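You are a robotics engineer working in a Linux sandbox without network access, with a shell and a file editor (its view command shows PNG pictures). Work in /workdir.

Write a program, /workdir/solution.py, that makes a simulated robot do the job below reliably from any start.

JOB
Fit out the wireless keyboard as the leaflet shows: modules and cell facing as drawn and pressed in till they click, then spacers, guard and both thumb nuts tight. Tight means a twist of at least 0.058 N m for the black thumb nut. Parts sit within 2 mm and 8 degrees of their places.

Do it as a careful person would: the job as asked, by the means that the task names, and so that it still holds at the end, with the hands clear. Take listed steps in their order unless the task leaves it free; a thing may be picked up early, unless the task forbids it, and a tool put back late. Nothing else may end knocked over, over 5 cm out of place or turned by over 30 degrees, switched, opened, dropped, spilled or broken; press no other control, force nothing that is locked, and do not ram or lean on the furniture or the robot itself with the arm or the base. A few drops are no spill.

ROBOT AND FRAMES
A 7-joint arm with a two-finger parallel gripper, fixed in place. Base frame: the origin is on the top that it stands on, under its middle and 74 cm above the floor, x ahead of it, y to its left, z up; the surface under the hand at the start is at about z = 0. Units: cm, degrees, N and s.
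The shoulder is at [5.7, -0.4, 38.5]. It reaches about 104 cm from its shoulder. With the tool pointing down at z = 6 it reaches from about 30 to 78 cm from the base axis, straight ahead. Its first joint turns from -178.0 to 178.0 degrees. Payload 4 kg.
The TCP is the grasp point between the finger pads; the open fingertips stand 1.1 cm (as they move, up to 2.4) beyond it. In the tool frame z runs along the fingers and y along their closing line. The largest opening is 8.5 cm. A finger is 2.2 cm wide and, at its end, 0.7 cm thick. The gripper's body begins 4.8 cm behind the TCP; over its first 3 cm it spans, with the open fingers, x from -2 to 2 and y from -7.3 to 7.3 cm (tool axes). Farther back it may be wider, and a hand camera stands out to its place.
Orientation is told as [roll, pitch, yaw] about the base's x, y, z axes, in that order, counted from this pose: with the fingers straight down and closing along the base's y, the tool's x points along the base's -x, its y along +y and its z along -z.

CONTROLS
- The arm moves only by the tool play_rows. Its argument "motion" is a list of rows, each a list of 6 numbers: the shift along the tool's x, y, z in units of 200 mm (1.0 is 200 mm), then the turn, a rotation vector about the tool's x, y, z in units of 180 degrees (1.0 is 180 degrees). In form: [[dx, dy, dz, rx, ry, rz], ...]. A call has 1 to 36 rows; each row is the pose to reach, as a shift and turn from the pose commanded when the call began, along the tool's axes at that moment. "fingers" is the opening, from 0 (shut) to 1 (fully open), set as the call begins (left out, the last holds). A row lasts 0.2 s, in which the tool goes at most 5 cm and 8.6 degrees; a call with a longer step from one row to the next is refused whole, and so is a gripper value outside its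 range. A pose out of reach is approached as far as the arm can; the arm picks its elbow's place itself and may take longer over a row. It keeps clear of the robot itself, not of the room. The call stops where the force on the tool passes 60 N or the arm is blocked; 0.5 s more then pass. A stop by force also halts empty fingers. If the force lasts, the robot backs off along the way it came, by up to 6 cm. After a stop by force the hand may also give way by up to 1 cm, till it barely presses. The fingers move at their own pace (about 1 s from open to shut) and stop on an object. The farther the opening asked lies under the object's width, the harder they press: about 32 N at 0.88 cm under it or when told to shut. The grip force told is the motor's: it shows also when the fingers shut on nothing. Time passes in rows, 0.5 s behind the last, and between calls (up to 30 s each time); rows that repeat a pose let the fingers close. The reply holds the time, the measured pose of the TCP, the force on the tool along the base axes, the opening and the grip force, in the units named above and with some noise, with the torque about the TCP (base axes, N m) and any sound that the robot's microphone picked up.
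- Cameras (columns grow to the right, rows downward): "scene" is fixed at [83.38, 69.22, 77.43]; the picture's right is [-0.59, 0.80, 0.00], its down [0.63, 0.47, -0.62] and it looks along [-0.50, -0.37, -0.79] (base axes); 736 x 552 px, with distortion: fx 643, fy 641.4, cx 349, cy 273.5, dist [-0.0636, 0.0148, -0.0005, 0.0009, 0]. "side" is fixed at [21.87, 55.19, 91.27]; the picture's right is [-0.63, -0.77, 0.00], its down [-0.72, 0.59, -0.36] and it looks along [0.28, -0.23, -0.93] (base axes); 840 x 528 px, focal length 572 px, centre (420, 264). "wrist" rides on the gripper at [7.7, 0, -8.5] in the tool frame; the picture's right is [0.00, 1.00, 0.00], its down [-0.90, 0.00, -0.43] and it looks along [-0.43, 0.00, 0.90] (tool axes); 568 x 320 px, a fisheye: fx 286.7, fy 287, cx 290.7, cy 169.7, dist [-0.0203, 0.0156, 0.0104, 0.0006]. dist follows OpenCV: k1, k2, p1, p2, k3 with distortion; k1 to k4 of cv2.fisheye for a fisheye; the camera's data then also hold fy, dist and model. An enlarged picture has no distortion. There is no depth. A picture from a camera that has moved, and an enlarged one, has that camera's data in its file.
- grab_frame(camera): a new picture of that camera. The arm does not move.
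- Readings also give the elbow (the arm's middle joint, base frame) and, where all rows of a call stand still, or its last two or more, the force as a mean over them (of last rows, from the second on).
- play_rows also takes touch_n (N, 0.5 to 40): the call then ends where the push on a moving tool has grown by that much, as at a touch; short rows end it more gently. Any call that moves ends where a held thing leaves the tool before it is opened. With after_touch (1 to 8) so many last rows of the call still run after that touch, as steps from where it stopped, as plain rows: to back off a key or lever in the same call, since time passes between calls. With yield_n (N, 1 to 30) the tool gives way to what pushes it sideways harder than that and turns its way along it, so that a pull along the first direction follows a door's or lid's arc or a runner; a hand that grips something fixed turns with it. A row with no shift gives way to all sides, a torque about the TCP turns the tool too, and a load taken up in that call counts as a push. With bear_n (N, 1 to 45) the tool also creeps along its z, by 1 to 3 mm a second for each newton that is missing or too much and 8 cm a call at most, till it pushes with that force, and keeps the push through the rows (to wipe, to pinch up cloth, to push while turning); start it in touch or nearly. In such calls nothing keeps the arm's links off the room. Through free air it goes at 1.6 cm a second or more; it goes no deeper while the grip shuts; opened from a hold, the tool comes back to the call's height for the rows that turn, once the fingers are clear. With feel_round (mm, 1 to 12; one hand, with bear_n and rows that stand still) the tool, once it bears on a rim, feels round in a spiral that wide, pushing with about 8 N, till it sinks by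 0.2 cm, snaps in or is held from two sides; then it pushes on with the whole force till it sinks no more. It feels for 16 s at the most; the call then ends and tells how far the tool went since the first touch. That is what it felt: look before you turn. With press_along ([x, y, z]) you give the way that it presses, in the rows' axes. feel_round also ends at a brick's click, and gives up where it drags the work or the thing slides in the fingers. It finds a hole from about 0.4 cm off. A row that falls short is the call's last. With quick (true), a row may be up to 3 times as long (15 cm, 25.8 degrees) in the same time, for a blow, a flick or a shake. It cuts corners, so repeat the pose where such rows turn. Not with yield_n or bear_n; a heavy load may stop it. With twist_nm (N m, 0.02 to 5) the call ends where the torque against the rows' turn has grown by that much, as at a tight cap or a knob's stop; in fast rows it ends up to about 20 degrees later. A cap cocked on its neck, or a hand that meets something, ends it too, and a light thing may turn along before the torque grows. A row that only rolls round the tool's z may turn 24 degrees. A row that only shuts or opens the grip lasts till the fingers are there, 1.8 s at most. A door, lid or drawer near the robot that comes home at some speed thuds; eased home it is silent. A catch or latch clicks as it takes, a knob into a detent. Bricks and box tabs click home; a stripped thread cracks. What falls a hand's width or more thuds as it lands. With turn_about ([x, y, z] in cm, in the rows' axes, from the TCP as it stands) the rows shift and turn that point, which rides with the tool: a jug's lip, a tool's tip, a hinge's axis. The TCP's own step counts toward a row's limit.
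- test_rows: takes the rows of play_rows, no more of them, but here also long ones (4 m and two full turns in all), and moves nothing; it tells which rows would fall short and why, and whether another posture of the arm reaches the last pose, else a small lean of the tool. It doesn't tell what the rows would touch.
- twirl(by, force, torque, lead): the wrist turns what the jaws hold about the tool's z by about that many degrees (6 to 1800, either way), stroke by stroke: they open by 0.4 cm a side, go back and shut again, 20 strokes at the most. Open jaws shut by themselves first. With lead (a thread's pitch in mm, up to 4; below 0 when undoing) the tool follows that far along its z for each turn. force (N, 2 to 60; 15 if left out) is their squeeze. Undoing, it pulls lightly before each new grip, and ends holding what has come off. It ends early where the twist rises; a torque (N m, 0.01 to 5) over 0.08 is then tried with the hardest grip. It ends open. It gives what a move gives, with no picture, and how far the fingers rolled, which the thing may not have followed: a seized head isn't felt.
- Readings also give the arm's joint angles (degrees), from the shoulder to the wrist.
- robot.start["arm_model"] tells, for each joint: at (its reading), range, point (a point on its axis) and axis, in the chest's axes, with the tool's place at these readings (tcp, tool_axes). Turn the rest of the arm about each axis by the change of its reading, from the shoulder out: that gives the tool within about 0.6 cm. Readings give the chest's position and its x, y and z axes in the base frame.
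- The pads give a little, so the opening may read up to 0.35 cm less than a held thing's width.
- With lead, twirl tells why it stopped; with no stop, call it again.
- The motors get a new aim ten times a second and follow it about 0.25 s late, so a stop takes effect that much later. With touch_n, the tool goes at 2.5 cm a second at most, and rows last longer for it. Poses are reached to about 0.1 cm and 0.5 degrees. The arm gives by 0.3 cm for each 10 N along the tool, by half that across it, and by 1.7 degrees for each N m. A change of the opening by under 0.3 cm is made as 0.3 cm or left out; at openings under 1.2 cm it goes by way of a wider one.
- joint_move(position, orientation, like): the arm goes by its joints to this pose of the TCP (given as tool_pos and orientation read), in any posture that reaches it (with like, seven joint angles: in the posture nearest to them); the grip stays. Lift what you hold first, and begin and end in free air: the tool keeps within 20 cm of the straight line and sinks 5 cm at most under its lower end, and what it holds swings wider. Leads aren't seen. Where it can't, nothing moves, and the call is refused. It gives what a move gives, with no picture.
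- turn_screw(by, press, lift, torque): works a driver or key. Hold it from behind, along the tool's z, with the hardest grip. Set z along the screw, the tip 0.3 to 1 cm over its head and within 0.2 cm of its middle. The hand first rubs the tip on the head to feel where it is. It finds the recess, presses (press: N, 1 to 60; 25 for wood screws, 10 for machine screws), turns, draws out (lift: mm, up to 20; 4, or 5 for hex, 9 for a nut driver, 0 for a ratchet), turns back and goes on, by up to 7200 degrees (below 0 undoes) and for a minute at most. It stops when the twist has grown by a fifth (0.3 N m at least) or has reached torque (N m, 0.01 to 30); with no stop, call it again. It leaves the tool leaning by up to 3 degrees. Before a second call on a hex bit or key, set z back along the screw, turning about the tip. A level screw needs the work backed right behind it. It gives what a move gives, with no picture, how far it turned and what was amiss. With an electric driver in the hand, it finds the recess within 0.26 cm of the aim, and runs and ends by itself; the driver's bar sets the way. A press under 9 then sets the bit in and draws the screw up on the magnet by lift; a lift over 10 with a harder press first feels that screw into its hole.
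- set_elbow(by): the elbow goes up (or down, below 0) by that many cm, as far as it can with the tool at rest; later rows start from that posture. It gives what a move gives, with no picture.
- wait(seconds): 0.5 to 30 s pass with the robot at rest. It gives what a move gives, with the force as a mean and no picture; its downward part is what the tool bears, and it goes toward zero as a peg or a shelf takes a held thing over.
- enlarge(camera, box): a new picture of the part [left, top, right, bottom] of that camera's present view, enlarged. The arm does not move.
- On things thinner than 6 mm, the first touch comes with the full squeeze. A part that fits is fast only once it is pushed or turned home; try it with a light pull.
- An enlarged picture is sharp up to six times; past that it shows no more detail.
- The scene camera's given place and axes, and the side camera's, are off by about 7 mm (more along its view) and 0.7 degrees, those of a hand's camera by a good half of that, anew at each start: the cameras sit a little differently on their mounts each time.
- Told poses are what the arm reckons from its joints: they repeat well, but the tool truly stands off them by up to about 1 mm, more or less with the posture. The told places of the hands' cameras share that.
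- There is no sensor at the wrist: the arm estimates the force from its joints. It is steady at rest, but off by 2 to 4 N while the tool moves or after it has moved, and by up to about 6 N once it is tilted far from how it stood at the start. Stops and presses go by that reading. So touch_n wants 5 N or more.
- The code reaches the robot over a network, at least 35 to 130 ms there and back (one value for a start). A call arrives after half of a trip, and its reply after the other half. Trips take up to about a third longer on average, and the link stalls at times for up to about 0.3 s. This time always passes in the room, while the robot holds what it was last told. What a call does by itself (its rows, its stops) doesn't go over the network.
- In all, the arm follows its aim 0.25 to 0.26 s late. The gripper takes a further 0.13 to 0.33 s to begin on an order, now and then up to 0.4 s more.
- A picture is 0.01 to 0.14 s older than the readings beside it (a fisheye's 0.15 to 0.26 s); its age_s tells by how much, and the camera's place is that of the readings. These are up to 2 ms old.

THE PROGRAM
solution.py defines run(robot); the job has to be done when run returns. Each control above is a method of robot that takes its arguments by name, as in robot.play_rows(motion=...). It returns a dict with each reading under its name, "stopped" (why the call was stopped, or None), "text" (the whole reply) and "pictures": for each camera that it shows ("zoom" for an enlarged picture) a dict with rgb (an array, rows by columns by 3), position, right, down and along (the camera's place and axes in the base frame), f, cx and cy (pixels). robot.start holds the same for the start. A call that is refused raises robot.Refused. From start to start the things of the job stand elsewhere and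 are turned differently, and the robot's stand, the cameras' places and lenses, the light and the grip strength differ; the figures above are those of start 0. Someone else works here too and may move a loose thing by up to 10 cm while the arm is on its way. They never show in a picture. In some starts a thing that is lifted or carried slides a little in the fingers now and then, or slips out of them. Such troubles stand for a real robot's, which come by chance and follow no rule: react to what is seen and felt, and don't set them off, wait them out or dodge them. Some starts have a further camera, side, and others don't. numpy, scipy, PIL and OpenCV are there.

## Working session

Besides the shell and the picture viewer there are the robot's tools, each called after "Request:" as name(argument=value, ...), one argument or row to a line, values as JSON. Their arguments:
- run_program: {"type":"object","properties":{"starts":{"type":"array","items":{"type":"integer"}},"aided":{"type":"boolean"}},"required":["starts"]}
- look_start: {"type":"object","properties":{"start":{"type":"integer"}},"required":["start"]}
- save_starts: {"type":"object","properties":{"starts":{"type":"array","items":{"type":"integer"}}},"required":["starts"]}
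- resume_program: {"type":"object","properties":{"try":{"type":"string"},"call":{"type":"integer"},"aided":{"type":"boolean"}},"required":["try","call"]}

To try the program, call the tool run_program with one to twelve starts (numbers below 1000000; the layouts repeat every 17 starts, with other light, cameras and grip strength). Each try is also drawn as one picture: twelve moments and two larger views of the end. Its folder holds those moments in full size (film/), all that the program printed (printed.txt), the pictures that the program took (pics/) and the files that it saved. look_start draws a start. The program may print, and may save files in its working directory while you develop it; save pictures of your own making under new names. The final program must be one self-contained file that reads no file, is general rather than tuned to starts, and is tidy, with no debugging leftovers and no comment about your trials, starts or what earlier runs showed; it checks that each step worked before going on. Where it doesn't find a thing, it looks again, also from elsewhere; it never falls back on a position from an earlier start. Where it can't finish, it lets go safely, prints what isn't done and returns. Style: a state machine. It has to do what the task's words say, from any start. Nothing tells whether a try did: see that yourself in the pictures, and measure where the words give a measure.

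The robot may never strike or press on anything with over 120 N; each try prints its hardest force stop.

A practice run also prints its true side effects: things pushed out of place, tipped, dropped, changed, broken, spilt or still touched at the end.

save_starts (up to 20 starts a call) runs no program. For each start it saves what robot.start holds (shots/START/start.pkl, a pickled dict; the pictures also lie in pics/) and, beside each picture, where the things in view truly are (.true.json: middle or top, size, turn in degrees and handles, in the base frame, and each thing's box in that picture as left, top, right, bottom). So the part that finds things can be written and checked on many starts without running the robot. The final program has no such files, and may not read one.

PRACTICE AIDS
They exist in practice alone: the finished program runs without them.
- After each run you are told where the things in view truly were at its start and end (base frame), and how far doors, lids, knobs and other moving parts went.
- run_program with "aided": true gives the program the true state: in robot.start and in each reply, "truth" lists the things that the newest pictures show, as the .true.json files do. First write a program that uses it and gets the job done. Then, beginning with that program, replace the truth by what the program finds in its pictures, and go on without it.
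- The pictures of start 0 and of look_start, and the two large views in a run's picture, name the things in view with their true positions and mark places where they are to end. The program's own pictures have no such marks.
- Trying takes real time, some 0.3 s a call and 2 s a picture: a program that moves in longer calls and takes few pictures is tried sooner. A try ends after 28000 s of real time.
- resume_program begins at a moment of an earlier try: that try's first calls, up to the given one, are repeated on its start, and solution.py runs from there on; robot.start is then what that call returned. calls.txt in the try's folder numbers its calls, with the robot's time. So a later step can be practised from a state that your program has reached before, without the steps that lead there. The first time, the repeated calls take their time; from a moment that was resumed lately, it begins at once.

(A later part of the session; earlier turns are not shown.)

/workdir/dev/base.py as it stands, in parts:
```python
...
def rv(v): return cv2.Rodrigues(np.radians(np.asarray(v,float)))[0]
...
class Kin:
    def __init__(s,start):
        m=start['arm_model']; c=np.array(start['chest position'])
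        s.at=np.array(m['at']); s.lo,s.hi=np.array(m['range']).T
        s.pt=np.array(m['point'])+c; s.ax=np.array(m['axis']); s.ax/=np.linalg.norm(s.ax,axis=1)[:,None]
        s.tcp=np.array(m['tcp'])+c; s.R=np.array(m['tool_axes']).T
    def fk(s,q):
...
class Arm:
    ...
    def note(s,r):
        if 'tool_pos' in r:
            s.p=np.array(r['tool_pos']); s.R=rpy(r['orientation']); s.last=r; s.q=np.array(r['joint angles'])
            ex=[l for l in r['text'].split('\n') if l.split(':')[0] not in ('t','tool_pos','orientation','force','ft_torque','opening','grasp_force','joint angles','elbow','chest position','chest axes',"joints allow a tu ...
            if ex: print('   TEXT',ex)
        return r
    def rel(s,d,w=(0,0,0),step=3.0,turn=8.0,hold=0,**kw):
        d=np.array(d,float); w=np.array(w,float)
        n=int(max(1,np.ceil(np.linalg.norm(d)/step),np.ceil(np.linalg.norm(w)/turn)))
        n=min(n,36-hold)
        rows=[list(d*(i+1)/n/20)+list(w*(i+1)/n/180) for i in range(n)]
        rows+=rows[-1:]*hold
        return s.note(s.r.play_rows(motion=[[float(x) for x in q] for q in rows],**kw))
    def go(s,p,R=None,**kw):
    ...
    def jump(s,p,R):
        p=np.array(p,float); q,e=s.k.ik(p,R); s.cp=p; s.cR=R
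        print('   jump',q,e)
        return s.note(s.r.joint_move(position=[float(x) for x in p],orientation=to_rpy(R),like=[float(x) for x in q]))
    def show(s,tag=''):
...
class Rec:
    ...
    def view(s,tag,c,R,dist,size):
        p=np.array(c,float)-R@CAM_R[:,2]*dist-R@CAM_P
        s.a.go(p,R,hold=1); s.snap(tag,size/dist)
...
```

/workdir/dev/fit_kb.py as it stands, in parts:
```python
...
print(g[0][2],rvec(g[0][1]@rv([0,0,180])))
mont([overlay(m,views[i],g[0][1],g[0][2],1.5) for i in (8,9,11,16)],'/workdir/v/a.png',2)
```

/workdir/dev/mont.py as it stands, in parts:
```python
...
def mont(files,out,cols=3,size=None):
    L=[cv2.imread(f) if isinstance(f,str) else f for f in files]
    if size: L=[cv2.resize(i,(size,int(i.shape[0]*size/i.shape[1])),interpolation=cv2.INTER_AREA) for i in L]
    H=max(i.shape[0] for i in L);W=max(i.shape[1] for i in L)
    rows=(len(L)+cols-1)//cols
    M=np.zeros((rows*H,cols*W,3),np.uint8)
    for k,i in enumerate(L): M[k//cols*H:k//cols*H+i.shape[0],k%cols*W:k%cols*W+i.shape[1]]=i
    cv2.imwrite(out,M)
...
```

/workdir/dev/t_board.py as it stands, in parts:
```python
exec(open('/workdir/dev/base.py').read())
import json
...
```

```bash
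cd /workdir; cut -c1-200 runs/007_start3/printed.txt | grep -v TEXT | head -16; cat > dev/t_grip.py <<'EOF'
exec(open('/workdir/dev/base.py').read())
import sys; sys.path.insert(0,'/workdir/dev'); from mont import mont
D=pickle.load(open('/workdir/runs/007_start3/g.pkl','rb'))['views']
out=[]
for k,v in enumerate(D[:3]):
    S=22; gu,gz=np.meshgrid(np.arange(-13,13,1/S),np.arange(-24,4,1/S))
    L=np.dstack([gu,gu*0,gz]) if k==0 else np.dstack([gu*0,gu,gz])
    q=(L@v['tR'].T+v['tp']-v['position'])@np.array([v['right'],v['down'],v['along']]).T
    uv=(q[...,:2]/q[...,2:]*v['f']+[v['cx'],v['cy']]).astype(np.float32)
    im=cv2.remap(v['rgb'],uv[...,0],uv[...,1],cv2.INTER_CUBIC); im=np.ascontiguousarray((255*(im/255.)**0.55).astype(np.uint8)[...,::-1])
    for x in range(-12,13,2): im[::3,(x+13)*S]=(0,255,255); cv2.putText(im,str(x),((x+13)*S+2,12),0,.4,(0,0,255))
    for z in range(-22,4,2): im[(z+24)*S,::3]=(0,255,255); cv2.putText(im,str(z),(2,(z+24)*S-2),0,.4,(0,0,255))
    out.append(im)
out+=[(255*(D[i]['rgb'][...,::-1]/255.)**0.6).astype(np.uint8) for i in (3,6,8)]
mont(out,'/workdir/v/a.png',3)
EOF
python3 dev/t_grip.py
```

```text
   jump [42.606 31.658  0.085 68.13  -0.042 80.205 47.473] 4.458183707274376e-06
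   jump [ 28.139  57.802  -0.099  59.568 -39.941  92.226  40.387] 5.0075145910429564e-06
 t 15.0 p [42.05 41.99 26.01] err [ 0.05 -0.01  0.01] rot [-0.081  0.06   0.258] F [0.9, -2.9, 1.5] T [0.1, -0.1, -0.12] op 8.53 0.1 q [27.2, 58.1, -2.3, 59.0, -38.3, 92.0, 39.4] None
 t 17.5 p [42.04 41.99 26.02] err [ 0.04 -0.01  0.02] rot [-0.081  0.06   0.258] F [1.0, -2.9, 1.6] T [0.11, -0.1, -0.12] op 2.08 0.0 q [27.2, 58.1, -2.3, 59.0, -38.3, 91.9, 39.4] None
   jump [ 28.139  57.796  -0.099  59.578 -39.941  92.223 130.389] 5.0073694365669355e-06
 t 23.0 p [42.   42.01 25.97] err [ 0.    0.01 -0.03] rot [-0.062  0.283 -0.117] F [0.6, -2.6, 0.3] T [0.24, 0.02, -0.17] op 2.08 0.1 q [27.5, 58.0, -1.6, 59.4, -39.0, 91.9, 129.6] None
 t 25.5 p [42.   42.01 25.95] err [ 0.    0.01 -0.05] rot [-0.062  0.283 -0.117] F [0.4, -2.6, 0.3] T [0.24, 0.01, -0.19] op 8.49 0.0 q [27.5, 58.0, -1.6, 59.4, -39.0, 91.9, 129.6] None
 t 28.1 p [42.   42.02 25.95] err [ 0.    0.02 -0.05] rot [-0.062  0.283 -0.117] F [0.5, -2.7, 0.3] T [0.24, 0.01, -0.18] op 2.17 0.1 q [27.5, 58.0, -1.6, 59.4, -39.0, 91.9, 129.6] None
   jump [42.625 41.679  0.112 85.398 -0.088 52.916 47.513] 0.0015589252646862036
 t 35.7 p [44.96 36.   19.97] err [-0.04  0.   -0.03] rot [-0.   0.1 -0. ] F [-2.0, 0.9, 0.6] T [-0.13, -0.21, -0.01] op 8.53 0.1 q [43.3, 41.7, 1.3, 85.4, -1.1, 53.0, 48.4] None
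 t 37.9 p [44.96 36.   19.97] err [-0.04  0.   -0.03] rot [-0.   0.1 -0. ] F [-2.0, 0.8, 0.5] T [-0.12, -0.2, -0.01] op 5.92 0.1 q [43.3, 41.7, 1.3, 85.4, -1.1, 52.9, 48.4] None
 t 40.1 p [44.95 36.   19.97] err [-0.05  0.   -0.03] rot [-0.   0.1 -0. ] F [-2.1, 0.9, 0.5] T [-0.13, -0.22, 0.0] op 3.44 0.1 q [43.3, 41.7, 1.3, 85.4, -1.1, 52.9, 48.4] None
 t 42.4 p [44.95 36.   19.96] err [-0.05  0.   -0.04] rot [-0.   0.1 -0. ] F [-2.0, 0.8, 0.5] T [-0.13, -0.2, -0.01] op 1.83 0.1 q [43.3, 41.7, 1.3, 85.4, -1.1, 52.9, 48.4] None
 t 44.4 p [44.95 36.   19.96] err [-0.05  0.   -0.04] rot [-0.   0.1 -0. ] F [-2.0, 0.8, 0.7] T [-0.12, -0.2, 0.0] op 1.05 0.1 q [43.3, 41.7, 1.3, 85.4, -1.1, 52.9, 48.4] None
 t 46.4 p [44.95 36.   19.96] err [-0.05  0.   -0.04] rot [-0.   0.1 -0. ] F [-2.0, 0.8, 0.6] T [-0.12, -0.2, 0.0] op 0.0 21.7 q [43.3, 41.7, 1.3, 85.4, -1.1, 52.9, 48.4] None
 t 49.0 p [27.06 23.97  5.02] err [ 0.06 -0.03  0.02] rot [0.  0.  0.1] F [-0.4, 0.2, 2.0] T [0.06, -0.1, 0.11] op 0.0 22.1 q [48.4, 46.6, 0.0, 130.9, -1.1, 2.4, 42.7] None
```

View /workdir/v/a.png

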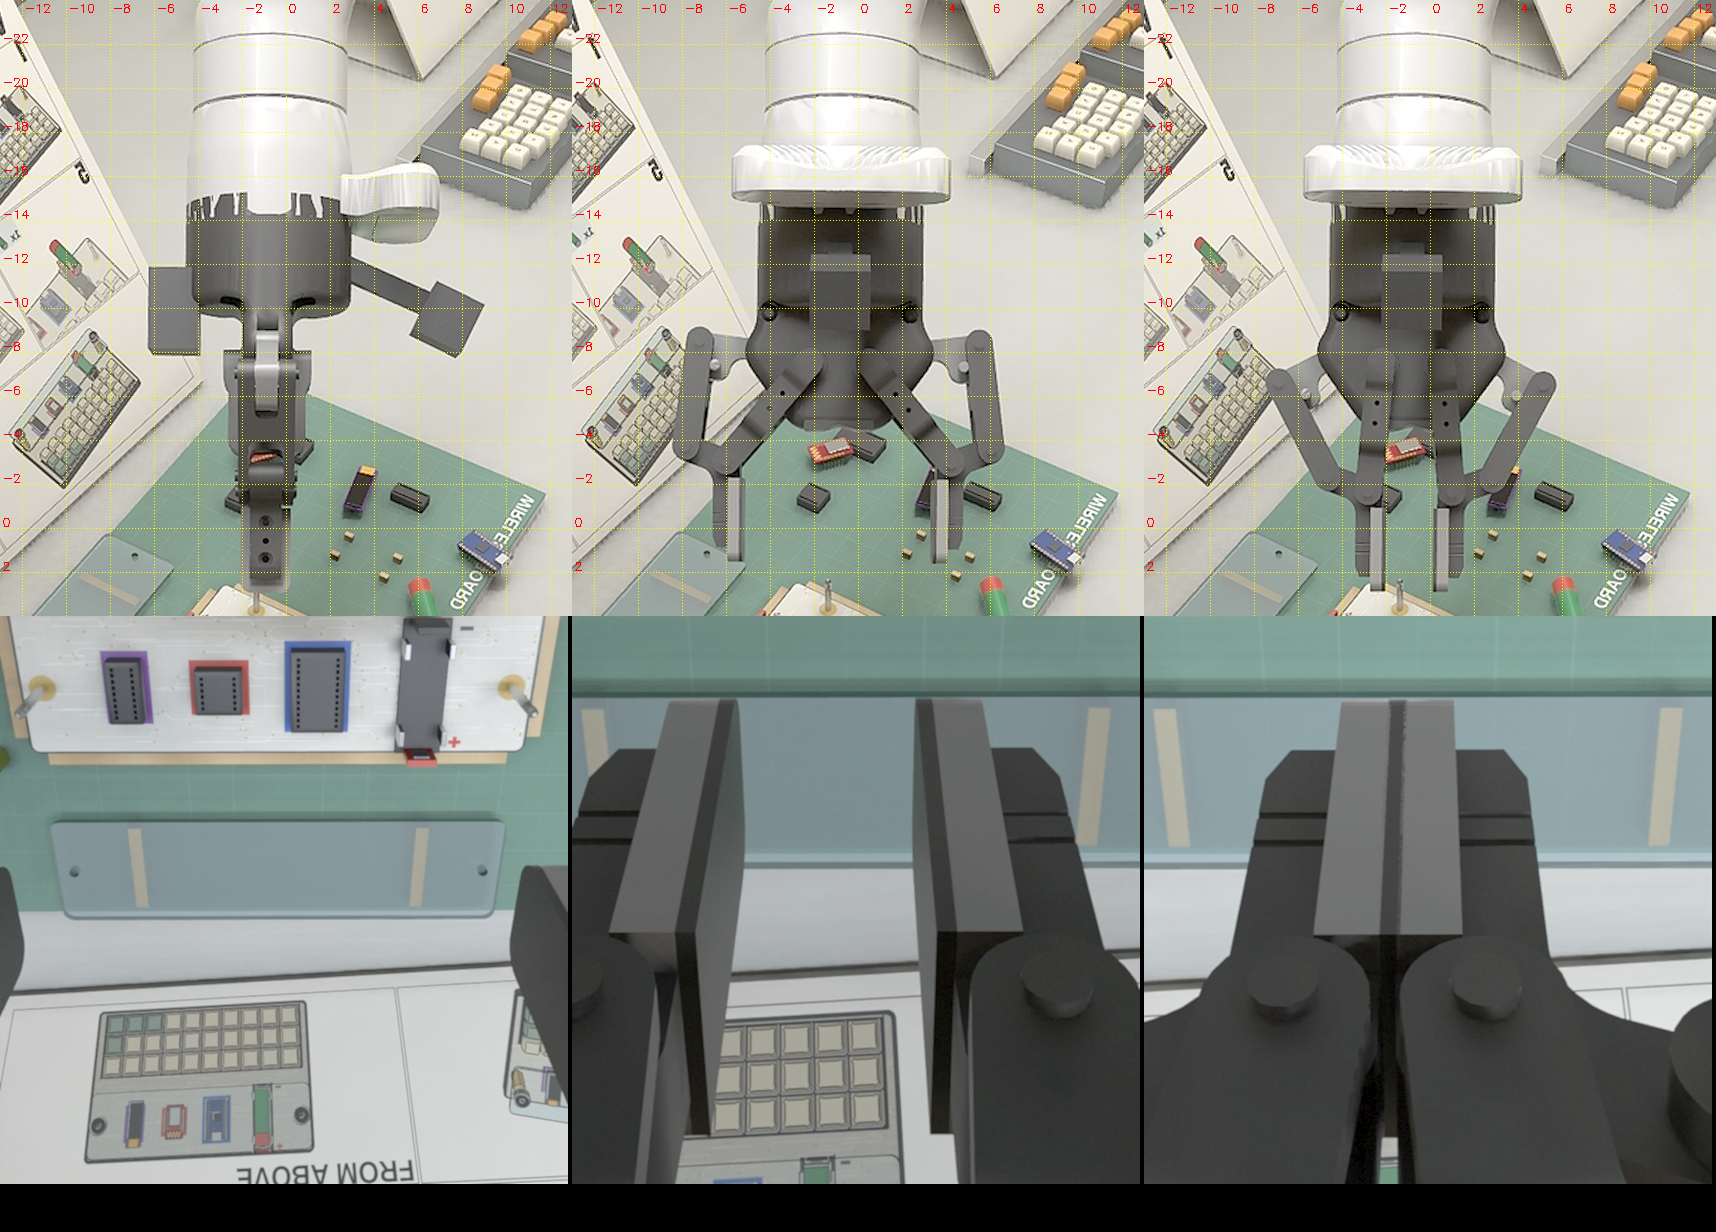

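```bash
cd /workdir; cat > dev/t_stand.py <<'EOF'
exec(open('/workdir/dev/base.py').read())
import json,sys; sys.path.insert(0,'/workdir/dev'); from mont import mont
def rz(a): return rv([0,0,a])
def sproj(pic,X):
    R=np.array([pic['right'],pic['down'],pic['along']]).T
    q=(X-pic['position'])@R; u=q[...,:2]/q[...,2:]
    if 'dist' in pic:
        r2=(u**2).sum(-1,keepdims=True); u=u*(1+pic['dist'][0]*r2+pic['dist'][1]*r2**2)
    return u*pic['f']+[pic['cx'],pic['cy']]
out=[]
for s,cam in ((0,'scene'),(4,'scene'),(13,'scene'),(12,'side')):
    d=pickle.load(open(f'/workdir/shots/{s}/start.pkl','rb')); pic=d['pictures'][cam]
    im=np.ascontiguousarray((255*(pic['rgb']/255.)**0.6).astype(np.uint8)[...,::-1])
    T=[x for c in ('scene','wrist','side') for x in json.load(open(f'/workdir/shots/{s}/pics/000_{c}.true.json'))['things'] if x['name']=='leaflet'][0]
    P=np.array([[-21,-9.65,0],[21,-9.65,0],[21,3.7,26.5],[-21,3.7,26.5]])@rz(T['yaw']).T+[*T['centre'][:2],0]
    cv2.polylines(im,[sproj(pic,P).round().astype(np.int32)],True,(0,0,255))
    for z in (10,):
        P=np.array([[-8,-11,z],[15,-11,z],[15,22,z],[-8,22,z]])
        cv2.polylines(im,[sproj(pic,P).round().astype(np.int32)],True,(0,255,255))
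    out.append(im)
mont(out,'/workdir/v/a.png',2)
EOF
python3 dev/t_stand.py
```

```text
(no output)
```

View /workdir/v/a.png

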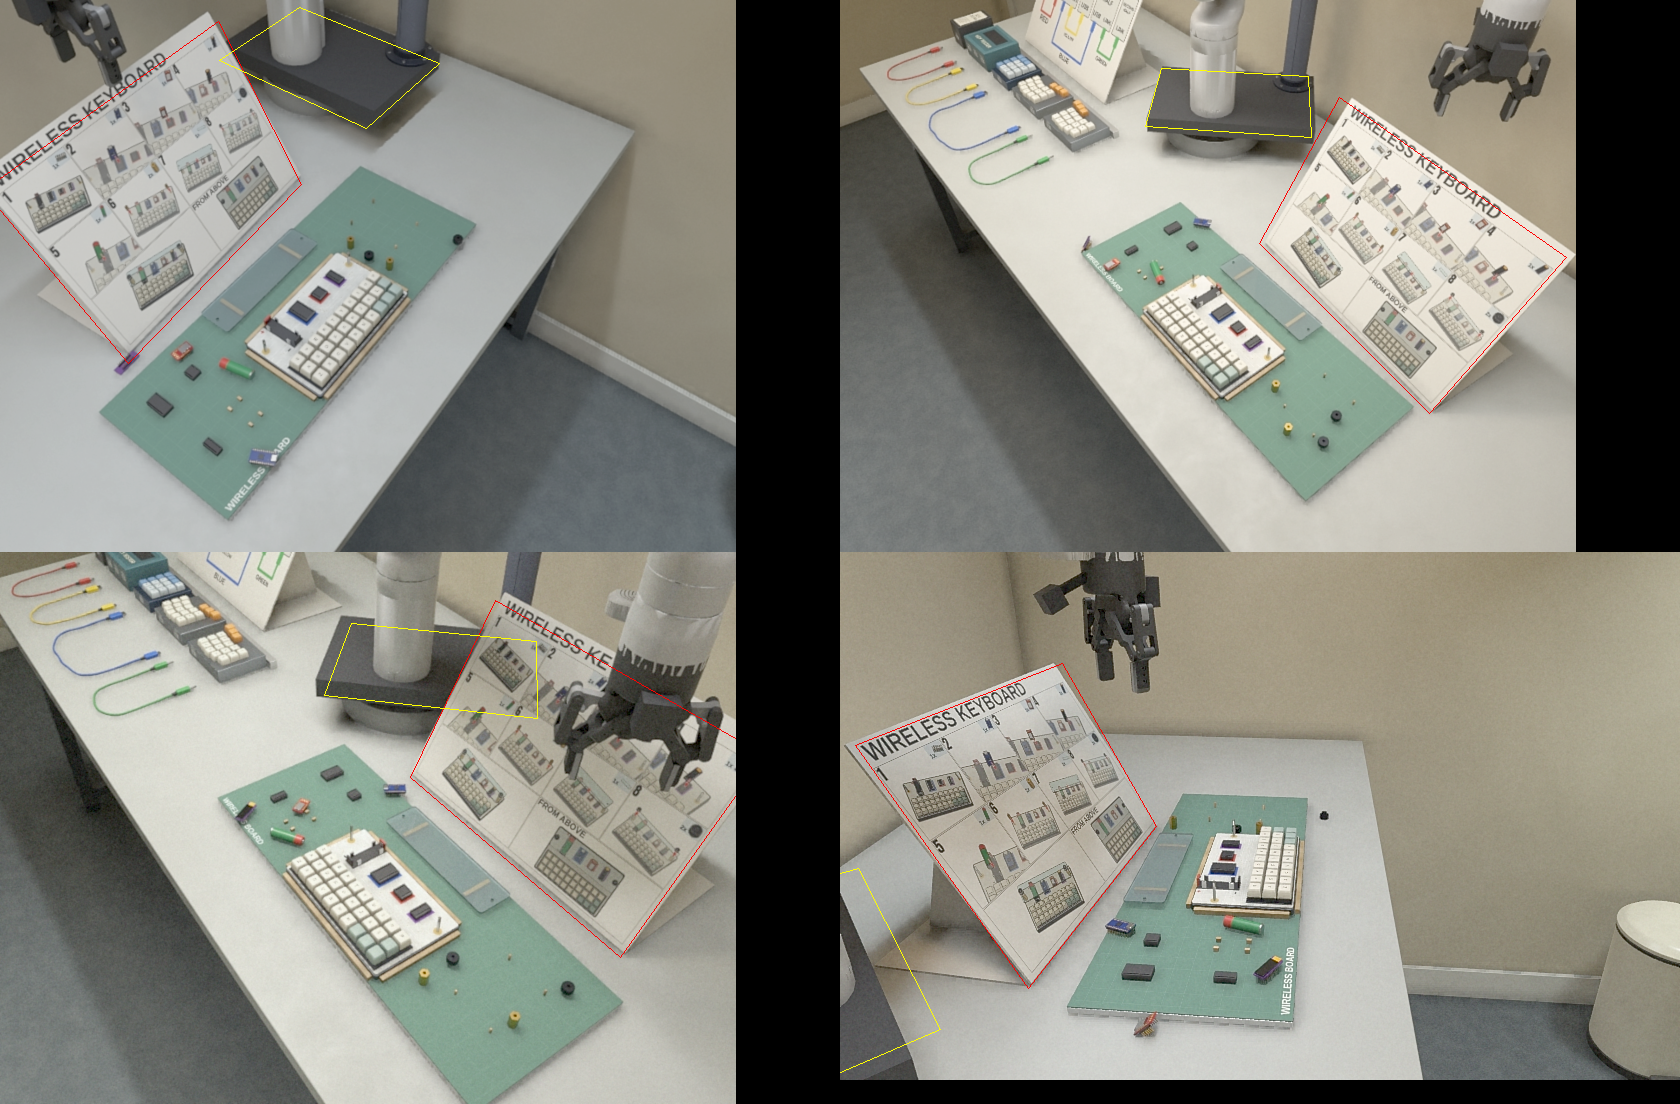

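```bash
mkdir -p /workdir/src; cd /workdir/src; cat > s0_geom.py <<'EOF'
"""Fits out the wireless keyboard: three modules, the cell, two spacers, the guard and two thumb nuts.

Lengths are in cm, angles in degrees, and poses are 4 x 4 matrices in the robot's base frame.
Every thing is known as a set of painted convex solids. The same solids serve to find it in the
pictures and to keep the hand clear of it.
"""
import itertools

import cv2
import numpy as np
from scipy.optimize import least_squares
from scipy.spatial import ConvexHull
from scipy.spatial.transform import Rotation

X, Y, Z = np.eye(3)


class Setback(Exception):
    """A step did not work; the state machine decides how to go on."""


# ---------------------------------------------------------------- geometry

def turn(vector):
    return cv2.Rodrigues(np.radians(np.asarray(vector, float)))[0]


def turn_of(R):
    return np.degrees(Rotation.from_matrix(R[:3, :3]).as_rotvec())


def pose(p=(0, 0, 0), R=None):
    T = np.eye(4)
    T[:3, 3] = p
    if R is not None:
        T[:3, :3] = R
    return T


def inverse(T):
    return pose(-T[:3, :3].T @ T[:3, 3], T[:3, :3].T)


def carry(T, points):
    return np.asarray(points, float) @ T[:3, :3].T + T[:3, 3]


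def nudged(T, shift=(0, 0, 0), spin=(0, 0, 0)):
    """The pose shifted, and turned about its own origin, along the axes of its parent frame."""
    return pose(T[:3, 3] + shift, turn(spin) @ T[:3, :3])


def gap(A, B):
    """The shift and the turn that lead from pose A to pose B."""
    return np.r_[B[:3, 3] - A[:3, 3], turn_of(B[:3, :3] @ A[:3, :3].T)]


def norm(v):
    return np.linalg.norm(v, axis=-1)


def unit(v):
    return v / (norm(v)[..., None] + 1e-12)


def angle(a, b):
    return np.degrees(np.arccos(np.clip(unit(a) @ unit(b), -1, 1)))


def wrap(a):
    return (a + 180) % 360 - 180


def heading(v):
    return np.degrees(np.arctan2(v[1], v[0]))


def righting(a, b=Z):
    """The least turn that brings direction a to direction b."""
    axis = np.cross(a, b)
    return turn(unit(axis if norm(axis) > 1e-9 else np.cross(a, X + 0.3 * Y)) * angle(a, b))


def level(T, z):
    """The pose set upright at the height z."""
    return pose([T[0, 3], T[1, 3], z], righting(T[:3, 2]) @ T[:3, :3])


def hand_axes(azimuth, pitch=0.0, roll=0.0):
    """Fingers down and the camera toward azimuth; a pitch above 0 leans the hand away from the camera's side."""
    return turn(Z * azimuth) @ np.diag([1.0, -1.0, -1.0]) @ turn(Y * pitch) @ turn(X * roll)


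def span(half, middle=0.0):
    return middle - half, middle + half


def box(x, y, z):
    return np.array(list(itertools.product(x, y, z)), float)


def ring(radius, z, sides=24, at=(0, 0)):
    a = np.arange(sides) * 2 * np.pi / sides
    return np.c_[at[0] + radius * np.cos(a), at[1] + radius * np.sin(a), np.full(sides, z)]


def rod(radius, z, sides=24, at=(0, 0)):
    return np.vstack([ring(radius, height, sides, at) for height in z])


def skin(x, y, z, step):
    """Points spread over the faces of a box."""
    axes = [np.linspace(a, b, max(2, int(np.ceil(abs(b - a) / step)) + 1)) for a, b in (x, y, z)]
    grid = box(*axes)
    return grid[((grid == grid.min(0)) | (grid == grid.max(0))).any(1)]


class Shape:
    """Painted convex solids, with points strung along their edges."""

    def __init__(self, solids, spacing=0.1):
        self.paints = np.array([paint for paint, _ in solids])
        self.solids = [np.asarray(points, float) for _, points in solids]
        self.corners = np.vstack(self.solids)
        planes, edges = [], []
        for k, points in enumerate(self.solids):
            hull = ConvexHull(points)
            faces = hull.equations
            planes.append(np.unique(faces.round(6), axis=0))
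            for i, j in [(i, j) for i, row in enumerate(hull.neighbors) for j in row if j > i]:
                bend = faces[i, :3] @ faces[j, :3]
                if bend < 0.99999:
                    a, b = points[list(set(hull.simplices[i]) & set(hull.simplices[j]))]
                    count = max(1, int(norm(b - a) / spacing))
                    rest = np.r_[unit(b - a), faces[i, :3], faces[j, :3], bend > 0.85, k]
                    edges += [np.r_[a + (b - a) * (n + 0.5) / count, rest] for n in range(count)]
        self.first = np.cumsum([0] + [len(p) for p in planes[:-1]])
        self.planes = np.vstack(planes).astype(np.float32)
        edges = np.array(edges)
        self.dots, self.tangents, self.left, self.right = np.split(edges[:, :12], 4, axis=1)
        self.smooth, self.owner = edges[:, 12] > 0, edges[:, 13].astype(int)

    def cast(self, origin, rays):
        """For each ray, the solid that it meets first (-1 for none) and how far off that is."""
        slope = self.planes[:, :3] @ rays.T.astype(np.float32)
        slope[slope == 0] = 1e-9
        far = -(self.planes[:, :3] @ origin + self.planes[:, 3]).astype(np.float32)[:, None] / slope
        enter = np.maximum.reduceat(np.where(slope < 0, far, -np.inf), self.first)
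        leave = np.minimum.reduceat(np.where(slope > 0, far, np.inf), self.first)
        enter[(enter >= leave) | (enter < 0)] = np.inf
        depth = enter.min(0)
        return np.where(np.isfinite(depth), enter.argmin(0), -1), depth

    def distance(self, points):
        """How far each point lies outside the solids, at the least."""
        heights = self.planes[:, :3] @ points.T.astype(np.float32) + self.planes[:, 3:]
        return np.maximum.reduceat(heights, self.first).min(0)

EOF
cat > s2_vision.py <<'EOF'

# ---------------------------------------------------------------- pictures

class View:
    """An enlarged picture and the pose of the camera that took it."""

    def __init__(self, picture, correction):
        axes = np.array([picture["right"], picture["down"], picture["along"]]).T
        self.told = pose(picture["position"], Rotation.from_matrix(axes).as_matrix())
        self.pose = self.told @ correction
        self.f, self.centre = picture["f"], np.array([picture["cx"], picture["cy"]])
        self.image = cv2.GaussianBlur(picture["rgb"].astype(np.float32), (0, 0), 0.8)
        self.size = np.array(self.image.shape[1::-1])
        self.masks = []

    @property
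    def eye(self):
        return self.pose[:3, 3]

    def project(self, points):
        q = (points - self.eye) @ self.pose[:3, :3]
        return q[..., :2] / np.maximum(q[..., 2:], 1e-3) * self.f + self.centre

    def rays(self, pixels):
        flat = (pixels - self.centre) / self.f
        return unit(np.concatenate([flat, np.ones_like(flat[..., :1])], -1) @ self.pose[:3, :3].T)

    def holds(self, pixels, border=3):
        return ((pixels >= border) & (pixels < self.size - border)).all(-1)

    def scale(self, point):
        """Pixels for each cm at that point."""
        return self.f / ((point - self.eye) @ self.pose[:3, 2])

    def sample(self, pixels, blur=0.0):
        image = cv2.GaussianBlur(self.image, (0, 0), blur) if blur > 0.5 else self.image
        pixels = pixels.astype(np.float32)
        return cv2.remap(image, pixels[..., 0], pixels[..., 1], cv2.INTER_LINEAR, borderMode=cv2.BORDER_REPLICATE)

    def cast(self, shape, T, rays):
        return shape.cast(carry(inverse(T), self.eye), rays @ T[:3, :3])

    def hidden(self, rays, depth):
        """Which rays meet one of the things in front (masks) short of the given depth."""
        covered = np.zeros(len(rays), bool)
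        for shape, T in self.masks:
            covered |= self.cast(shape, T, rays)[1] < depth
        return covered


def outline(shape, T, view):
    """The edge points that the view shows: their indices, pixels, normals and the solids on either side."""
    toward = carry(inverse(T), view.eye) - shape.dots
    left, right = (shape.left * toward).sum(1) > 0, (shape.right * toward).sum(1) > 0
    pixels = view.project(carry(T, shape.dots))
    index = np.flatnonzero(np.where(shape.smooth, left != right, left | right) & view.holds(pixels, 5)
                           & (shape.paints[shape.owner] != "unseen"))
    pixels, depth = pixels[index], norm(toward[index])
    normals = unit(view.project(carry(T, shape.dots[index] + 0.01 * shape.tangents[index])) - pixels)[:, ::-1] * [-1, 1]
    sides = np.zeros((len(index), 2), int)
    if len(index):
        sides = np.stack([view.cast(shape, T, view.rays(pixels + s * normals))[0] for s in (-1.5, 1.5)], 1)
        keep = view.cast(shape, T, view.rays(pixels))[1] > depth - np.where(shape.smooth[index], 0.3, 0.03)
        keep &= (sides == shape.owner[index, None]).any(1)
        for s in (-4, 4):
            keep &= ~view.hidden(view.rays(pixels + s * normals), depth)
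        index, pixels, normals, sides = index[keep], pixels[keep], normals[keep], sides[keep]
    return index, pixels, normals, sides


def edge_offsets(view, pixels, normals, reach):
    """Along each normal, the offset of the nearest clear edge and its contrast."""
    steps = np.arange(-np.ceil(reach) - 2, np.ceil(reach) + 3)
    line = pixels[:, None] + normals[:, None] * steps[:, None]
    across = (normals[:, ::-1] * [1, -1])[:, None]
    colour = sum(view.sample(line + w * across) for w in (-2, 0, 2)) / 3
    slope = norm(colour[:, 2:] - colour[:, :-2]) / ((colour[:, 2:] + colour[:, :-2]).mean(2) / 2 + 40)
    before, here, after = slope[:, :-2], slope[:, 1:-1], slope[:, 2:]
    steps = steps[2:-2]
    merit = np.minimum(here, 0.4) * ((here >= before) & (here > after)) * np.exp(-0.5 * (steps / (0.6 * reach)) ** 2)
    pick = np.arange(len(pixels)), merit.argmax(1)
    fine = 0.5 * (before - after)[pick] / ((before + after - 2 * here)[pick] - 1e-9)
    return steps[pick[1]] + np.clip(fine, -0.5, 0.5), here[pick] * (merit[pick] > 0)


class Fit:
    """A pose laid on the edges in pictures. support is the share of the outline that the pictures bear out."""

    def __init__(self, shape, T, views, reaches=(10, 6, 4, 3, 2), doubt=(1, 1, 1, 20, 20, 20), expected=None):
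        expected = T if expected is None else expected
        prior = np.diag(1 / np.square(doubt, dtype=float)) if np.ndim(doubt) == 1 else doubt
        self.pose, self.support, self.certainty = T, 0.0, prior
        for reach in reaches:
            rows = [row for row in (self.equations(shape, view, reach) for view in views) if row]
            if not rows:
                return
            J, offsets, contrast = (np.concatenate(column) for column in zip(*rows))
            clear = np.clip((contrast - 0.02) / 0.08, 0, 1)
            step, pull = np.zeros(6), prior @ gap(self.pose, expected)
            for width in np.maximum(0.7, 0.6 * reach * 0.75 ** np.arange(6)):
                weights = clear / (1 + ((offsets - J @ step) / width) ** 2) ** 2 / 4
                self.certainty = J.T @ (J * weights[:, None]) + prior
                step = np.linalg.solve(self.certainty, J.T @ (weights * offsets) + pull)
            self.pose = nudged(self.pose, step[:3], step[3:])
            self.support = np.mean(clear * (np.abs(offsets - J @ step) < 1.2))

    def equations(self, shape, view, reach):
        index, pixels, normals, _ = outline(shape, self.pose, view)
        if len(index) < 8:
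            return None
        points = carry(self.pose, shape.dots[index])
        shift = np.stack([((view.project(points + 1e-4 * e) - pixels) * normals).sum(1) for e in (X, Y, Z)], 1) / 1e-4
        spin = np.radians(np.cross(points - self.pose[:3, 3], shift))
        return (np.hstack([shift, spin]), *edge_offsets(view, pixels, normals, reach))


def pixel_grid(low, high, step):
    return np.dstack(np.meshgrid(np.arange(low[0], high[0], step), np.arange(low[1], high[1], step)))


def slide_onto(shape, T, view, reach, grain=0.15):
    """Slides a drawing of the shape over the picture by up to reach; gives the pose and how alike they are there."""
    middle = carry(T, shape.corners.mean(0))
    step = max(2.0, grain * view.scale(middle))
    corners = view.project(carry(T, shape.corners))
    low, high = np.maximum(corners.min(0), 0), np.minimum(corners.max(0), view.size)
    if (high - low).min() < 8 * step:
        return T, 0.0
    grid = pixel_grid(low, high, step)
    rays = view.rays(grid.reshape(-1, 2))
    solid, depth = view.cast(shape, T, rays)
    drawing = np.float32([np.mean(COLOURS[paint]) for paint in shape.paints])[solid].reshape(grid.shape[:2])
    known = (np.isfinite(depth) & ~view.hidden(rays, depth)).reshape(grid.shape[:2]).astype(np.float32)
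    margin = int(reach * view.scale(middle) / step) + 1
    seen = view.sample(pixel_grid(low - margin * step, high + margin * step, step), step / 2).mean(2)
    alike = np.nan_to_num(cv2.matchTemplate(seen, drawing, cv2.TM_CCOEFF_NORMED, mask=known), posinf=0, neginf=0)
    _, best, _, at = cv2.minMaxLoc(alike)
    ray = view.rays(view.project(middle) + (np.array(at) - margin) * step)
    return nudged(T, view.eye + ray * (middle - view.eye)[2] / ray[2] - middle), best

EOF
cat > s3_arm.py <<'EOF'

# ---------------------------------------------------------------- the arm

HOME = np.diag([-1.0, 1.0, -1.0])
FULL_OPENING = 8.5
PAD_WIDTH, PAD_THICKNESS, PAD_LENGTH = 2.2, 0.72, 3.75


def tip_depth(opening):
    """How far the fingertips stand beyond the TCP."""
    return np.sqrt(5.71 ** 2 - (opening / 2 - 0.53) ** 2) - 3.285


def finger_boxes(opening):
    """The pads, their backs and the links, as spans along the tool's axes."""
    tip, y = tip_depth(opening), opening / 2
    one = [(span(PAD_WIDTH / 2), (y, y + PAD_THICKNESS), (tip - PAD_LENGTH, tip)),
           (span(0.75), (y + PAD_THICKNESS, y + 1.35), (tip - PAD_LENGTH, tip - 0.55)),
           (span(1.9), (y, y + 1.6), (tip - 7.0, tip - PAD_LENGTH)),
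           (span(1.4), (y + 1.6, y + 3.4), (tip - 7.0, tip - PAD_LENGTH))]
    return one + [(x, (-b, -a), z) for x, (a, b), z in one]


HAND_BODY = np.vstack([skin(span(2.0), span(7.5), (-9.6, -4.7), 1.5), rod(3.9, np.arange(-27, -9, 2.0), 12),
                       skin((-5.5, -3.0), span(2.2), (-12.4, -8.2), 1.5), skin((6.3, 9.8), span(1.5), (-11.7, -8.1), 1.2),
                       skin((3.3, 7.8), span(5.0), (-17.2, -13.8), 2.0)])


def finger_points(opening):
    return np.vstack([skin(*spans, 0.3 if k % 4 < 2 else 1.0) for k, spans in enumerate(finger_boxes(opening))])


class Kinematics:
    def __init__(self, start):
        model, chest = start["arm_model"], pose(start["chest position"], np.array(start["chest axes"]).T)
        self.at, (self.low, self.high) = np.array(model["at"]), np.array(model["range"]).T
        self.points, self.axes = carry(chest, model["point"]), unit(np.array(model["axis"]) @ chest[:3, :3].T)
        self.tool = chest @ pose(model["tcp"], np.array(model["tool_axes"]).T)
        self.wrist = carry(inverse(self.tool), self.points[5])
        self.shoulder = self.points[1]
        self.upper, self.fore = norm(self.points[3] - self.points[1]), norm(self.points[5] - self.points[3])

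    def forward(self, q):
        """The tool's pose, and a point on each joint's axis with its direction."""
        T, points, axes = np.eye(4), [], []
        for point, axis, change in zip(self.points, self.axes, q - self.at):
            points.append(T[:3, :3] @ point + T[:3, 3])
            axes.append(T[:3, :3] @ axis)
            R = turn(axis * change)
            T = T @ pose(point - R @ point, R)
        return T @ self.tool, np.array(points), np.array(axes)

    def stretch(self, T):
        """The share of the arm's length that this pose takes up."""
        return norm(carry(T, self.wrist) - self.shoulder) / (self.upper + self.fore)

    def postures(self, T, swings=(0, 20, -20, 45, -45)):
        """Joint angles for the pose, with the elbow up or swung aside by the third joint."""
        wrist = carry(T, self.wrist)
        out = wrist - self.shoulder
        cosine = (out @ out - self.upper ** 2 - self.fore ** 2) / (2 * self.upper * self.fore)
        if not -0.8 < cosine < 0.95:
            return
        bend = np.degrees(np.arccos(cosine))
        lean = angle(out, Z) - heading([self.upper + self.fore * cosine, self.fore * np.sqrt(1 - cosine ** 2)])
        for swing in swings:
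            q = np.array([heading(out), lean, swing, bend, 0, 0, 0])
            for _ in range(12):
                straight, points, axes = self.forward(q)
                if norm(wrist - points[5]) < 0.1:
                    break
                J = np.radians(np.cross(axes, points[5] - points))[[0, 1, 3]].T
                q[[0, 1, 3]] += np.clip(np.linalg.lstsq(J, wrist - points[5], rcond=None)[0], -25, 25)
            else:
                continue
            frame = np.array([np.cross(axes[5], axes[4]), axes[5], axes[4]])
            M = frame @ T[:3, :3] @ straight[:3, :3].T @ frame.T
            first, middle = heading(M[:2, 2]), angle(M[:, 2], Z)
            last = heading((turn(-Y * middle) @ turn(-Z * first) @ M)[:, 0])
            for ends in ([first, middle, last], [first + 180, -middle, last + 180]):
                angles = wrap(np.r_[q[:4], ends])
                if self.slack(angles) > 3:
                    yield angles

    def slack(self, q):
        return np.minimum(q - self.low, self.high - q).min()

    def links(self, q):
        """The tool's pose, and points along the middle of the upper arm, the forearm and the wrist."""
        T, points, _ = self.forward(q)
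        chain = points[[1, 3, 5, 6]]
        return T, np.vstack([np.linspace(a, b, 8) for a, b in zip(chain, chain[1:])])


class Arm:
    """The robot's controls in terms of poses, with its newest readings."""

    def __init__(self, robot):
        self.robot = robot
        self.note(robot.start)

    def note(self, reply):
        self.pose = pose(reply["tool_pos"], Rotation.from_euler("xyz", reply["orientation"], degrees=True).as_matrix() @ HOME)
        self.joints, self.force = np.array(reply["joint angles"]), np.array(reply["force"])
        self.opening, self.grip = reply["opening"], reply["grasp_force"]
        self.text, self.stopped = reply["text"], reply["stopped"]

    def call(self, control, **arguments):
        try:
            self.note(getattr(self.robot, control)(**arguments))
        except self.robot.Refused as refusal:
            raise Setback(f"{control} was refused: {refusal}")

    def rows(self, steps, opening=None, **options):
        """Plays shifts and turns, given along the base's axes from the present aim."""
        R = self.pose[:3, :3]
        motion = [[float(v) for v in np.r_[step[:3] @ R / 20, step[3:] @ R / 180]] for step in np.asarray(steps, float)]
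        if opening is not None:
            options["fingers"] = float(np.clip(opening / FULL_OPENING, 0, 1))
        self.call("play_rows", motion=motion, **options)

    def shift(self, shift, spin=(0, 0, 0), pace=1.5, rest=0, **options):
        """A straight move by at most pace for each row, then rows that stand still."""
        count = int(np.clip(np.ceil(max(norm(shift) / pace, norm(spin) / 6)), 1, 36 - rest))
        shares = np.r_[np.arange(1, count + 1) / count, np.ones(rest)]
        self.rows(shares[:, None] * np.r_[shift, spin], **options)

    def line(self, T, **options):
        step = gap(self.pose, T)
        self.shift(step[:3], step[3:], **options)

    def swing(self, T, q):
        orientation = Rotation.from_matrix(T[:3, :3] @ HOME).as_euler("xyz", degrees=True)
        self.call("joint_move", position=T[:3, 3].tolist(), orientation=orientation.tolist(), like=q.tolist())

    def fingers(self, opening):
        self.rows(np.zeros((3, 6)), opening=opening)

    def wait(self, seconds=0.5):
        self.call("wait", seconds=seconds)

EOF
cd /workdir; cat > dev/t_kin.py <<'EOF'
import pickle,time
exec(open('/workdir/src/s0_geom.py').read()); exec(open('/workdir/src/s3_arm.py').read())
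np.set_printoptions(precision=2,suppress=True,linewidth=200)
for s in (3,7):
    d=pickle.load(open(f'/workdir/shots/{s}/start.pkl','rb')); k=Kinematics(d); print(k.wrist,k.upper,k.fore,k.shoulder)
    for T in (pose([45,36,38],hand_axes(90)),pose([70,36,4],hand_axes(30,-30)),pose([30,0,4],hand_axes(180,20))):
        t=time.time(); Q=list(k.postures(T)); print(time.time()-t,T[:3,2],k.stretch(T))
        for q in Q[:4]: print('  ',q,gap(k.forward(q)[0],T))
print(len(HAND_BODY),len(finger_points(2)),tip_depth(0),tip_depth(8.5))
EOF
python3 dev/t_kin.py
```

```text
[  0.01  -0.02 -30.95] 42.078956736116915 31.448150979032135 [ 6.26 -0.46 38.47]
0.0030624866485595703 [ 0.  0. -1.] 0.8337319578066723
   [42.6  31.62  0.   68.19  0.   80.18 47.4 ] [ 0.05 -0.01  0.    0.   -0.    0.  ]
   [ 53.57  32.06  20.    68.77 -10.59  80.91  55.26] [ 0.05 -0.01  0.01  0.   -0.    0.  ]
   [  53.57   32.06   20.     68.77  169.41  -80.91 -124.74] [ 0.    0.03  0.01 -0.   -0.   -0.  ]
   [ 31.88  33.22 -20.    67.69  10.94  80.87  39.43] [ 0.05 -0.    0.02  0.   -0.    0.  ]
1.1920928955078125e-05 [-0.43 -0.25 -0.87] 1.2137213678119323
0.0026984214782714844 [-0.34  0.   -0.94] 0.47250983603628505
   [  14.45   53.23   20.    126.02  -35.36   27.79 -144.33] [-0.01 -0.   -0.01  0.   -0.   -0.  ]
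   [ 14.45  53.23  20.   126.02 144.64 -27.79  35.67] [ 0.02  0.05 -0.02 -0.    0.   -0.  ]
   [-14.91  54.48 -20.   124.92  36.46  27.97 143.98] [ 0.03  0.02 -0.03  0.    0.   -0.  ]
   [ -14.91   54.48  -20.    124.92 -143.54  -27.97  -36.02] [-0.01  0.06 -0.01 -0.   -0.   -0.  ]
[ -0.01  -0.01 -30.95] 42.07865040495021 31.442344584341743 [ 6.17 -0.51 38.47]
0.0027620792388916016 [ 0.  0. -1.] 0.8349470507871599
   [42.59 31.66  0.   68.11  0.01 80.22 47.43] [ 0.03  0.    0.   -0.    0.01 -0.  ]
   [ 53.55  32.09  20.    68.68 -10.59  80.95  55.29] [ 0.03  0.    0.01 -0.    0.01 -0.  ]
   [  53.55   32.09   20.     68.68  169.41  -80.95 -124.71] [-0.02  0.08  0.    0.01  0.    0.  ]
   [ 31.87  33.25 -20.    67.61  10.96  80.91  39.46] [ 0.04  0.01  0.02 -0.    0.   -0.  ]
1.049041748046875e-05 [-0.43 -0.25 -0.87] 1.2150366955851282
0.0026140213012695312 [-0.34  0.   -0.94] 0.47397767824211284
   [  14.5    53.23   20.    125.95  -35.33   27.85 -144.4 ] [-0.04 -0.01 -0.   -0.    0.01  0.  ]
   [ 14.5   53.23  20.   125.95 144.67 -27.85  35.6 ] [ 0.01  0.06 -0.02 -0.   -0.    0.  ]
   [-14.86  54.48 -20.   124.86  36.36  28.   144.06] [ 0.01  0.   -0.02 -0.01  0.01  0.  ]
   [ -14.86   54.48  -20.    124.86 -143.64  -28.    -35.94] [-0.04  0.08 -0.    0.    0.   -0.  ]
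438 1328 2.400349593472683 1.046939519430067
```

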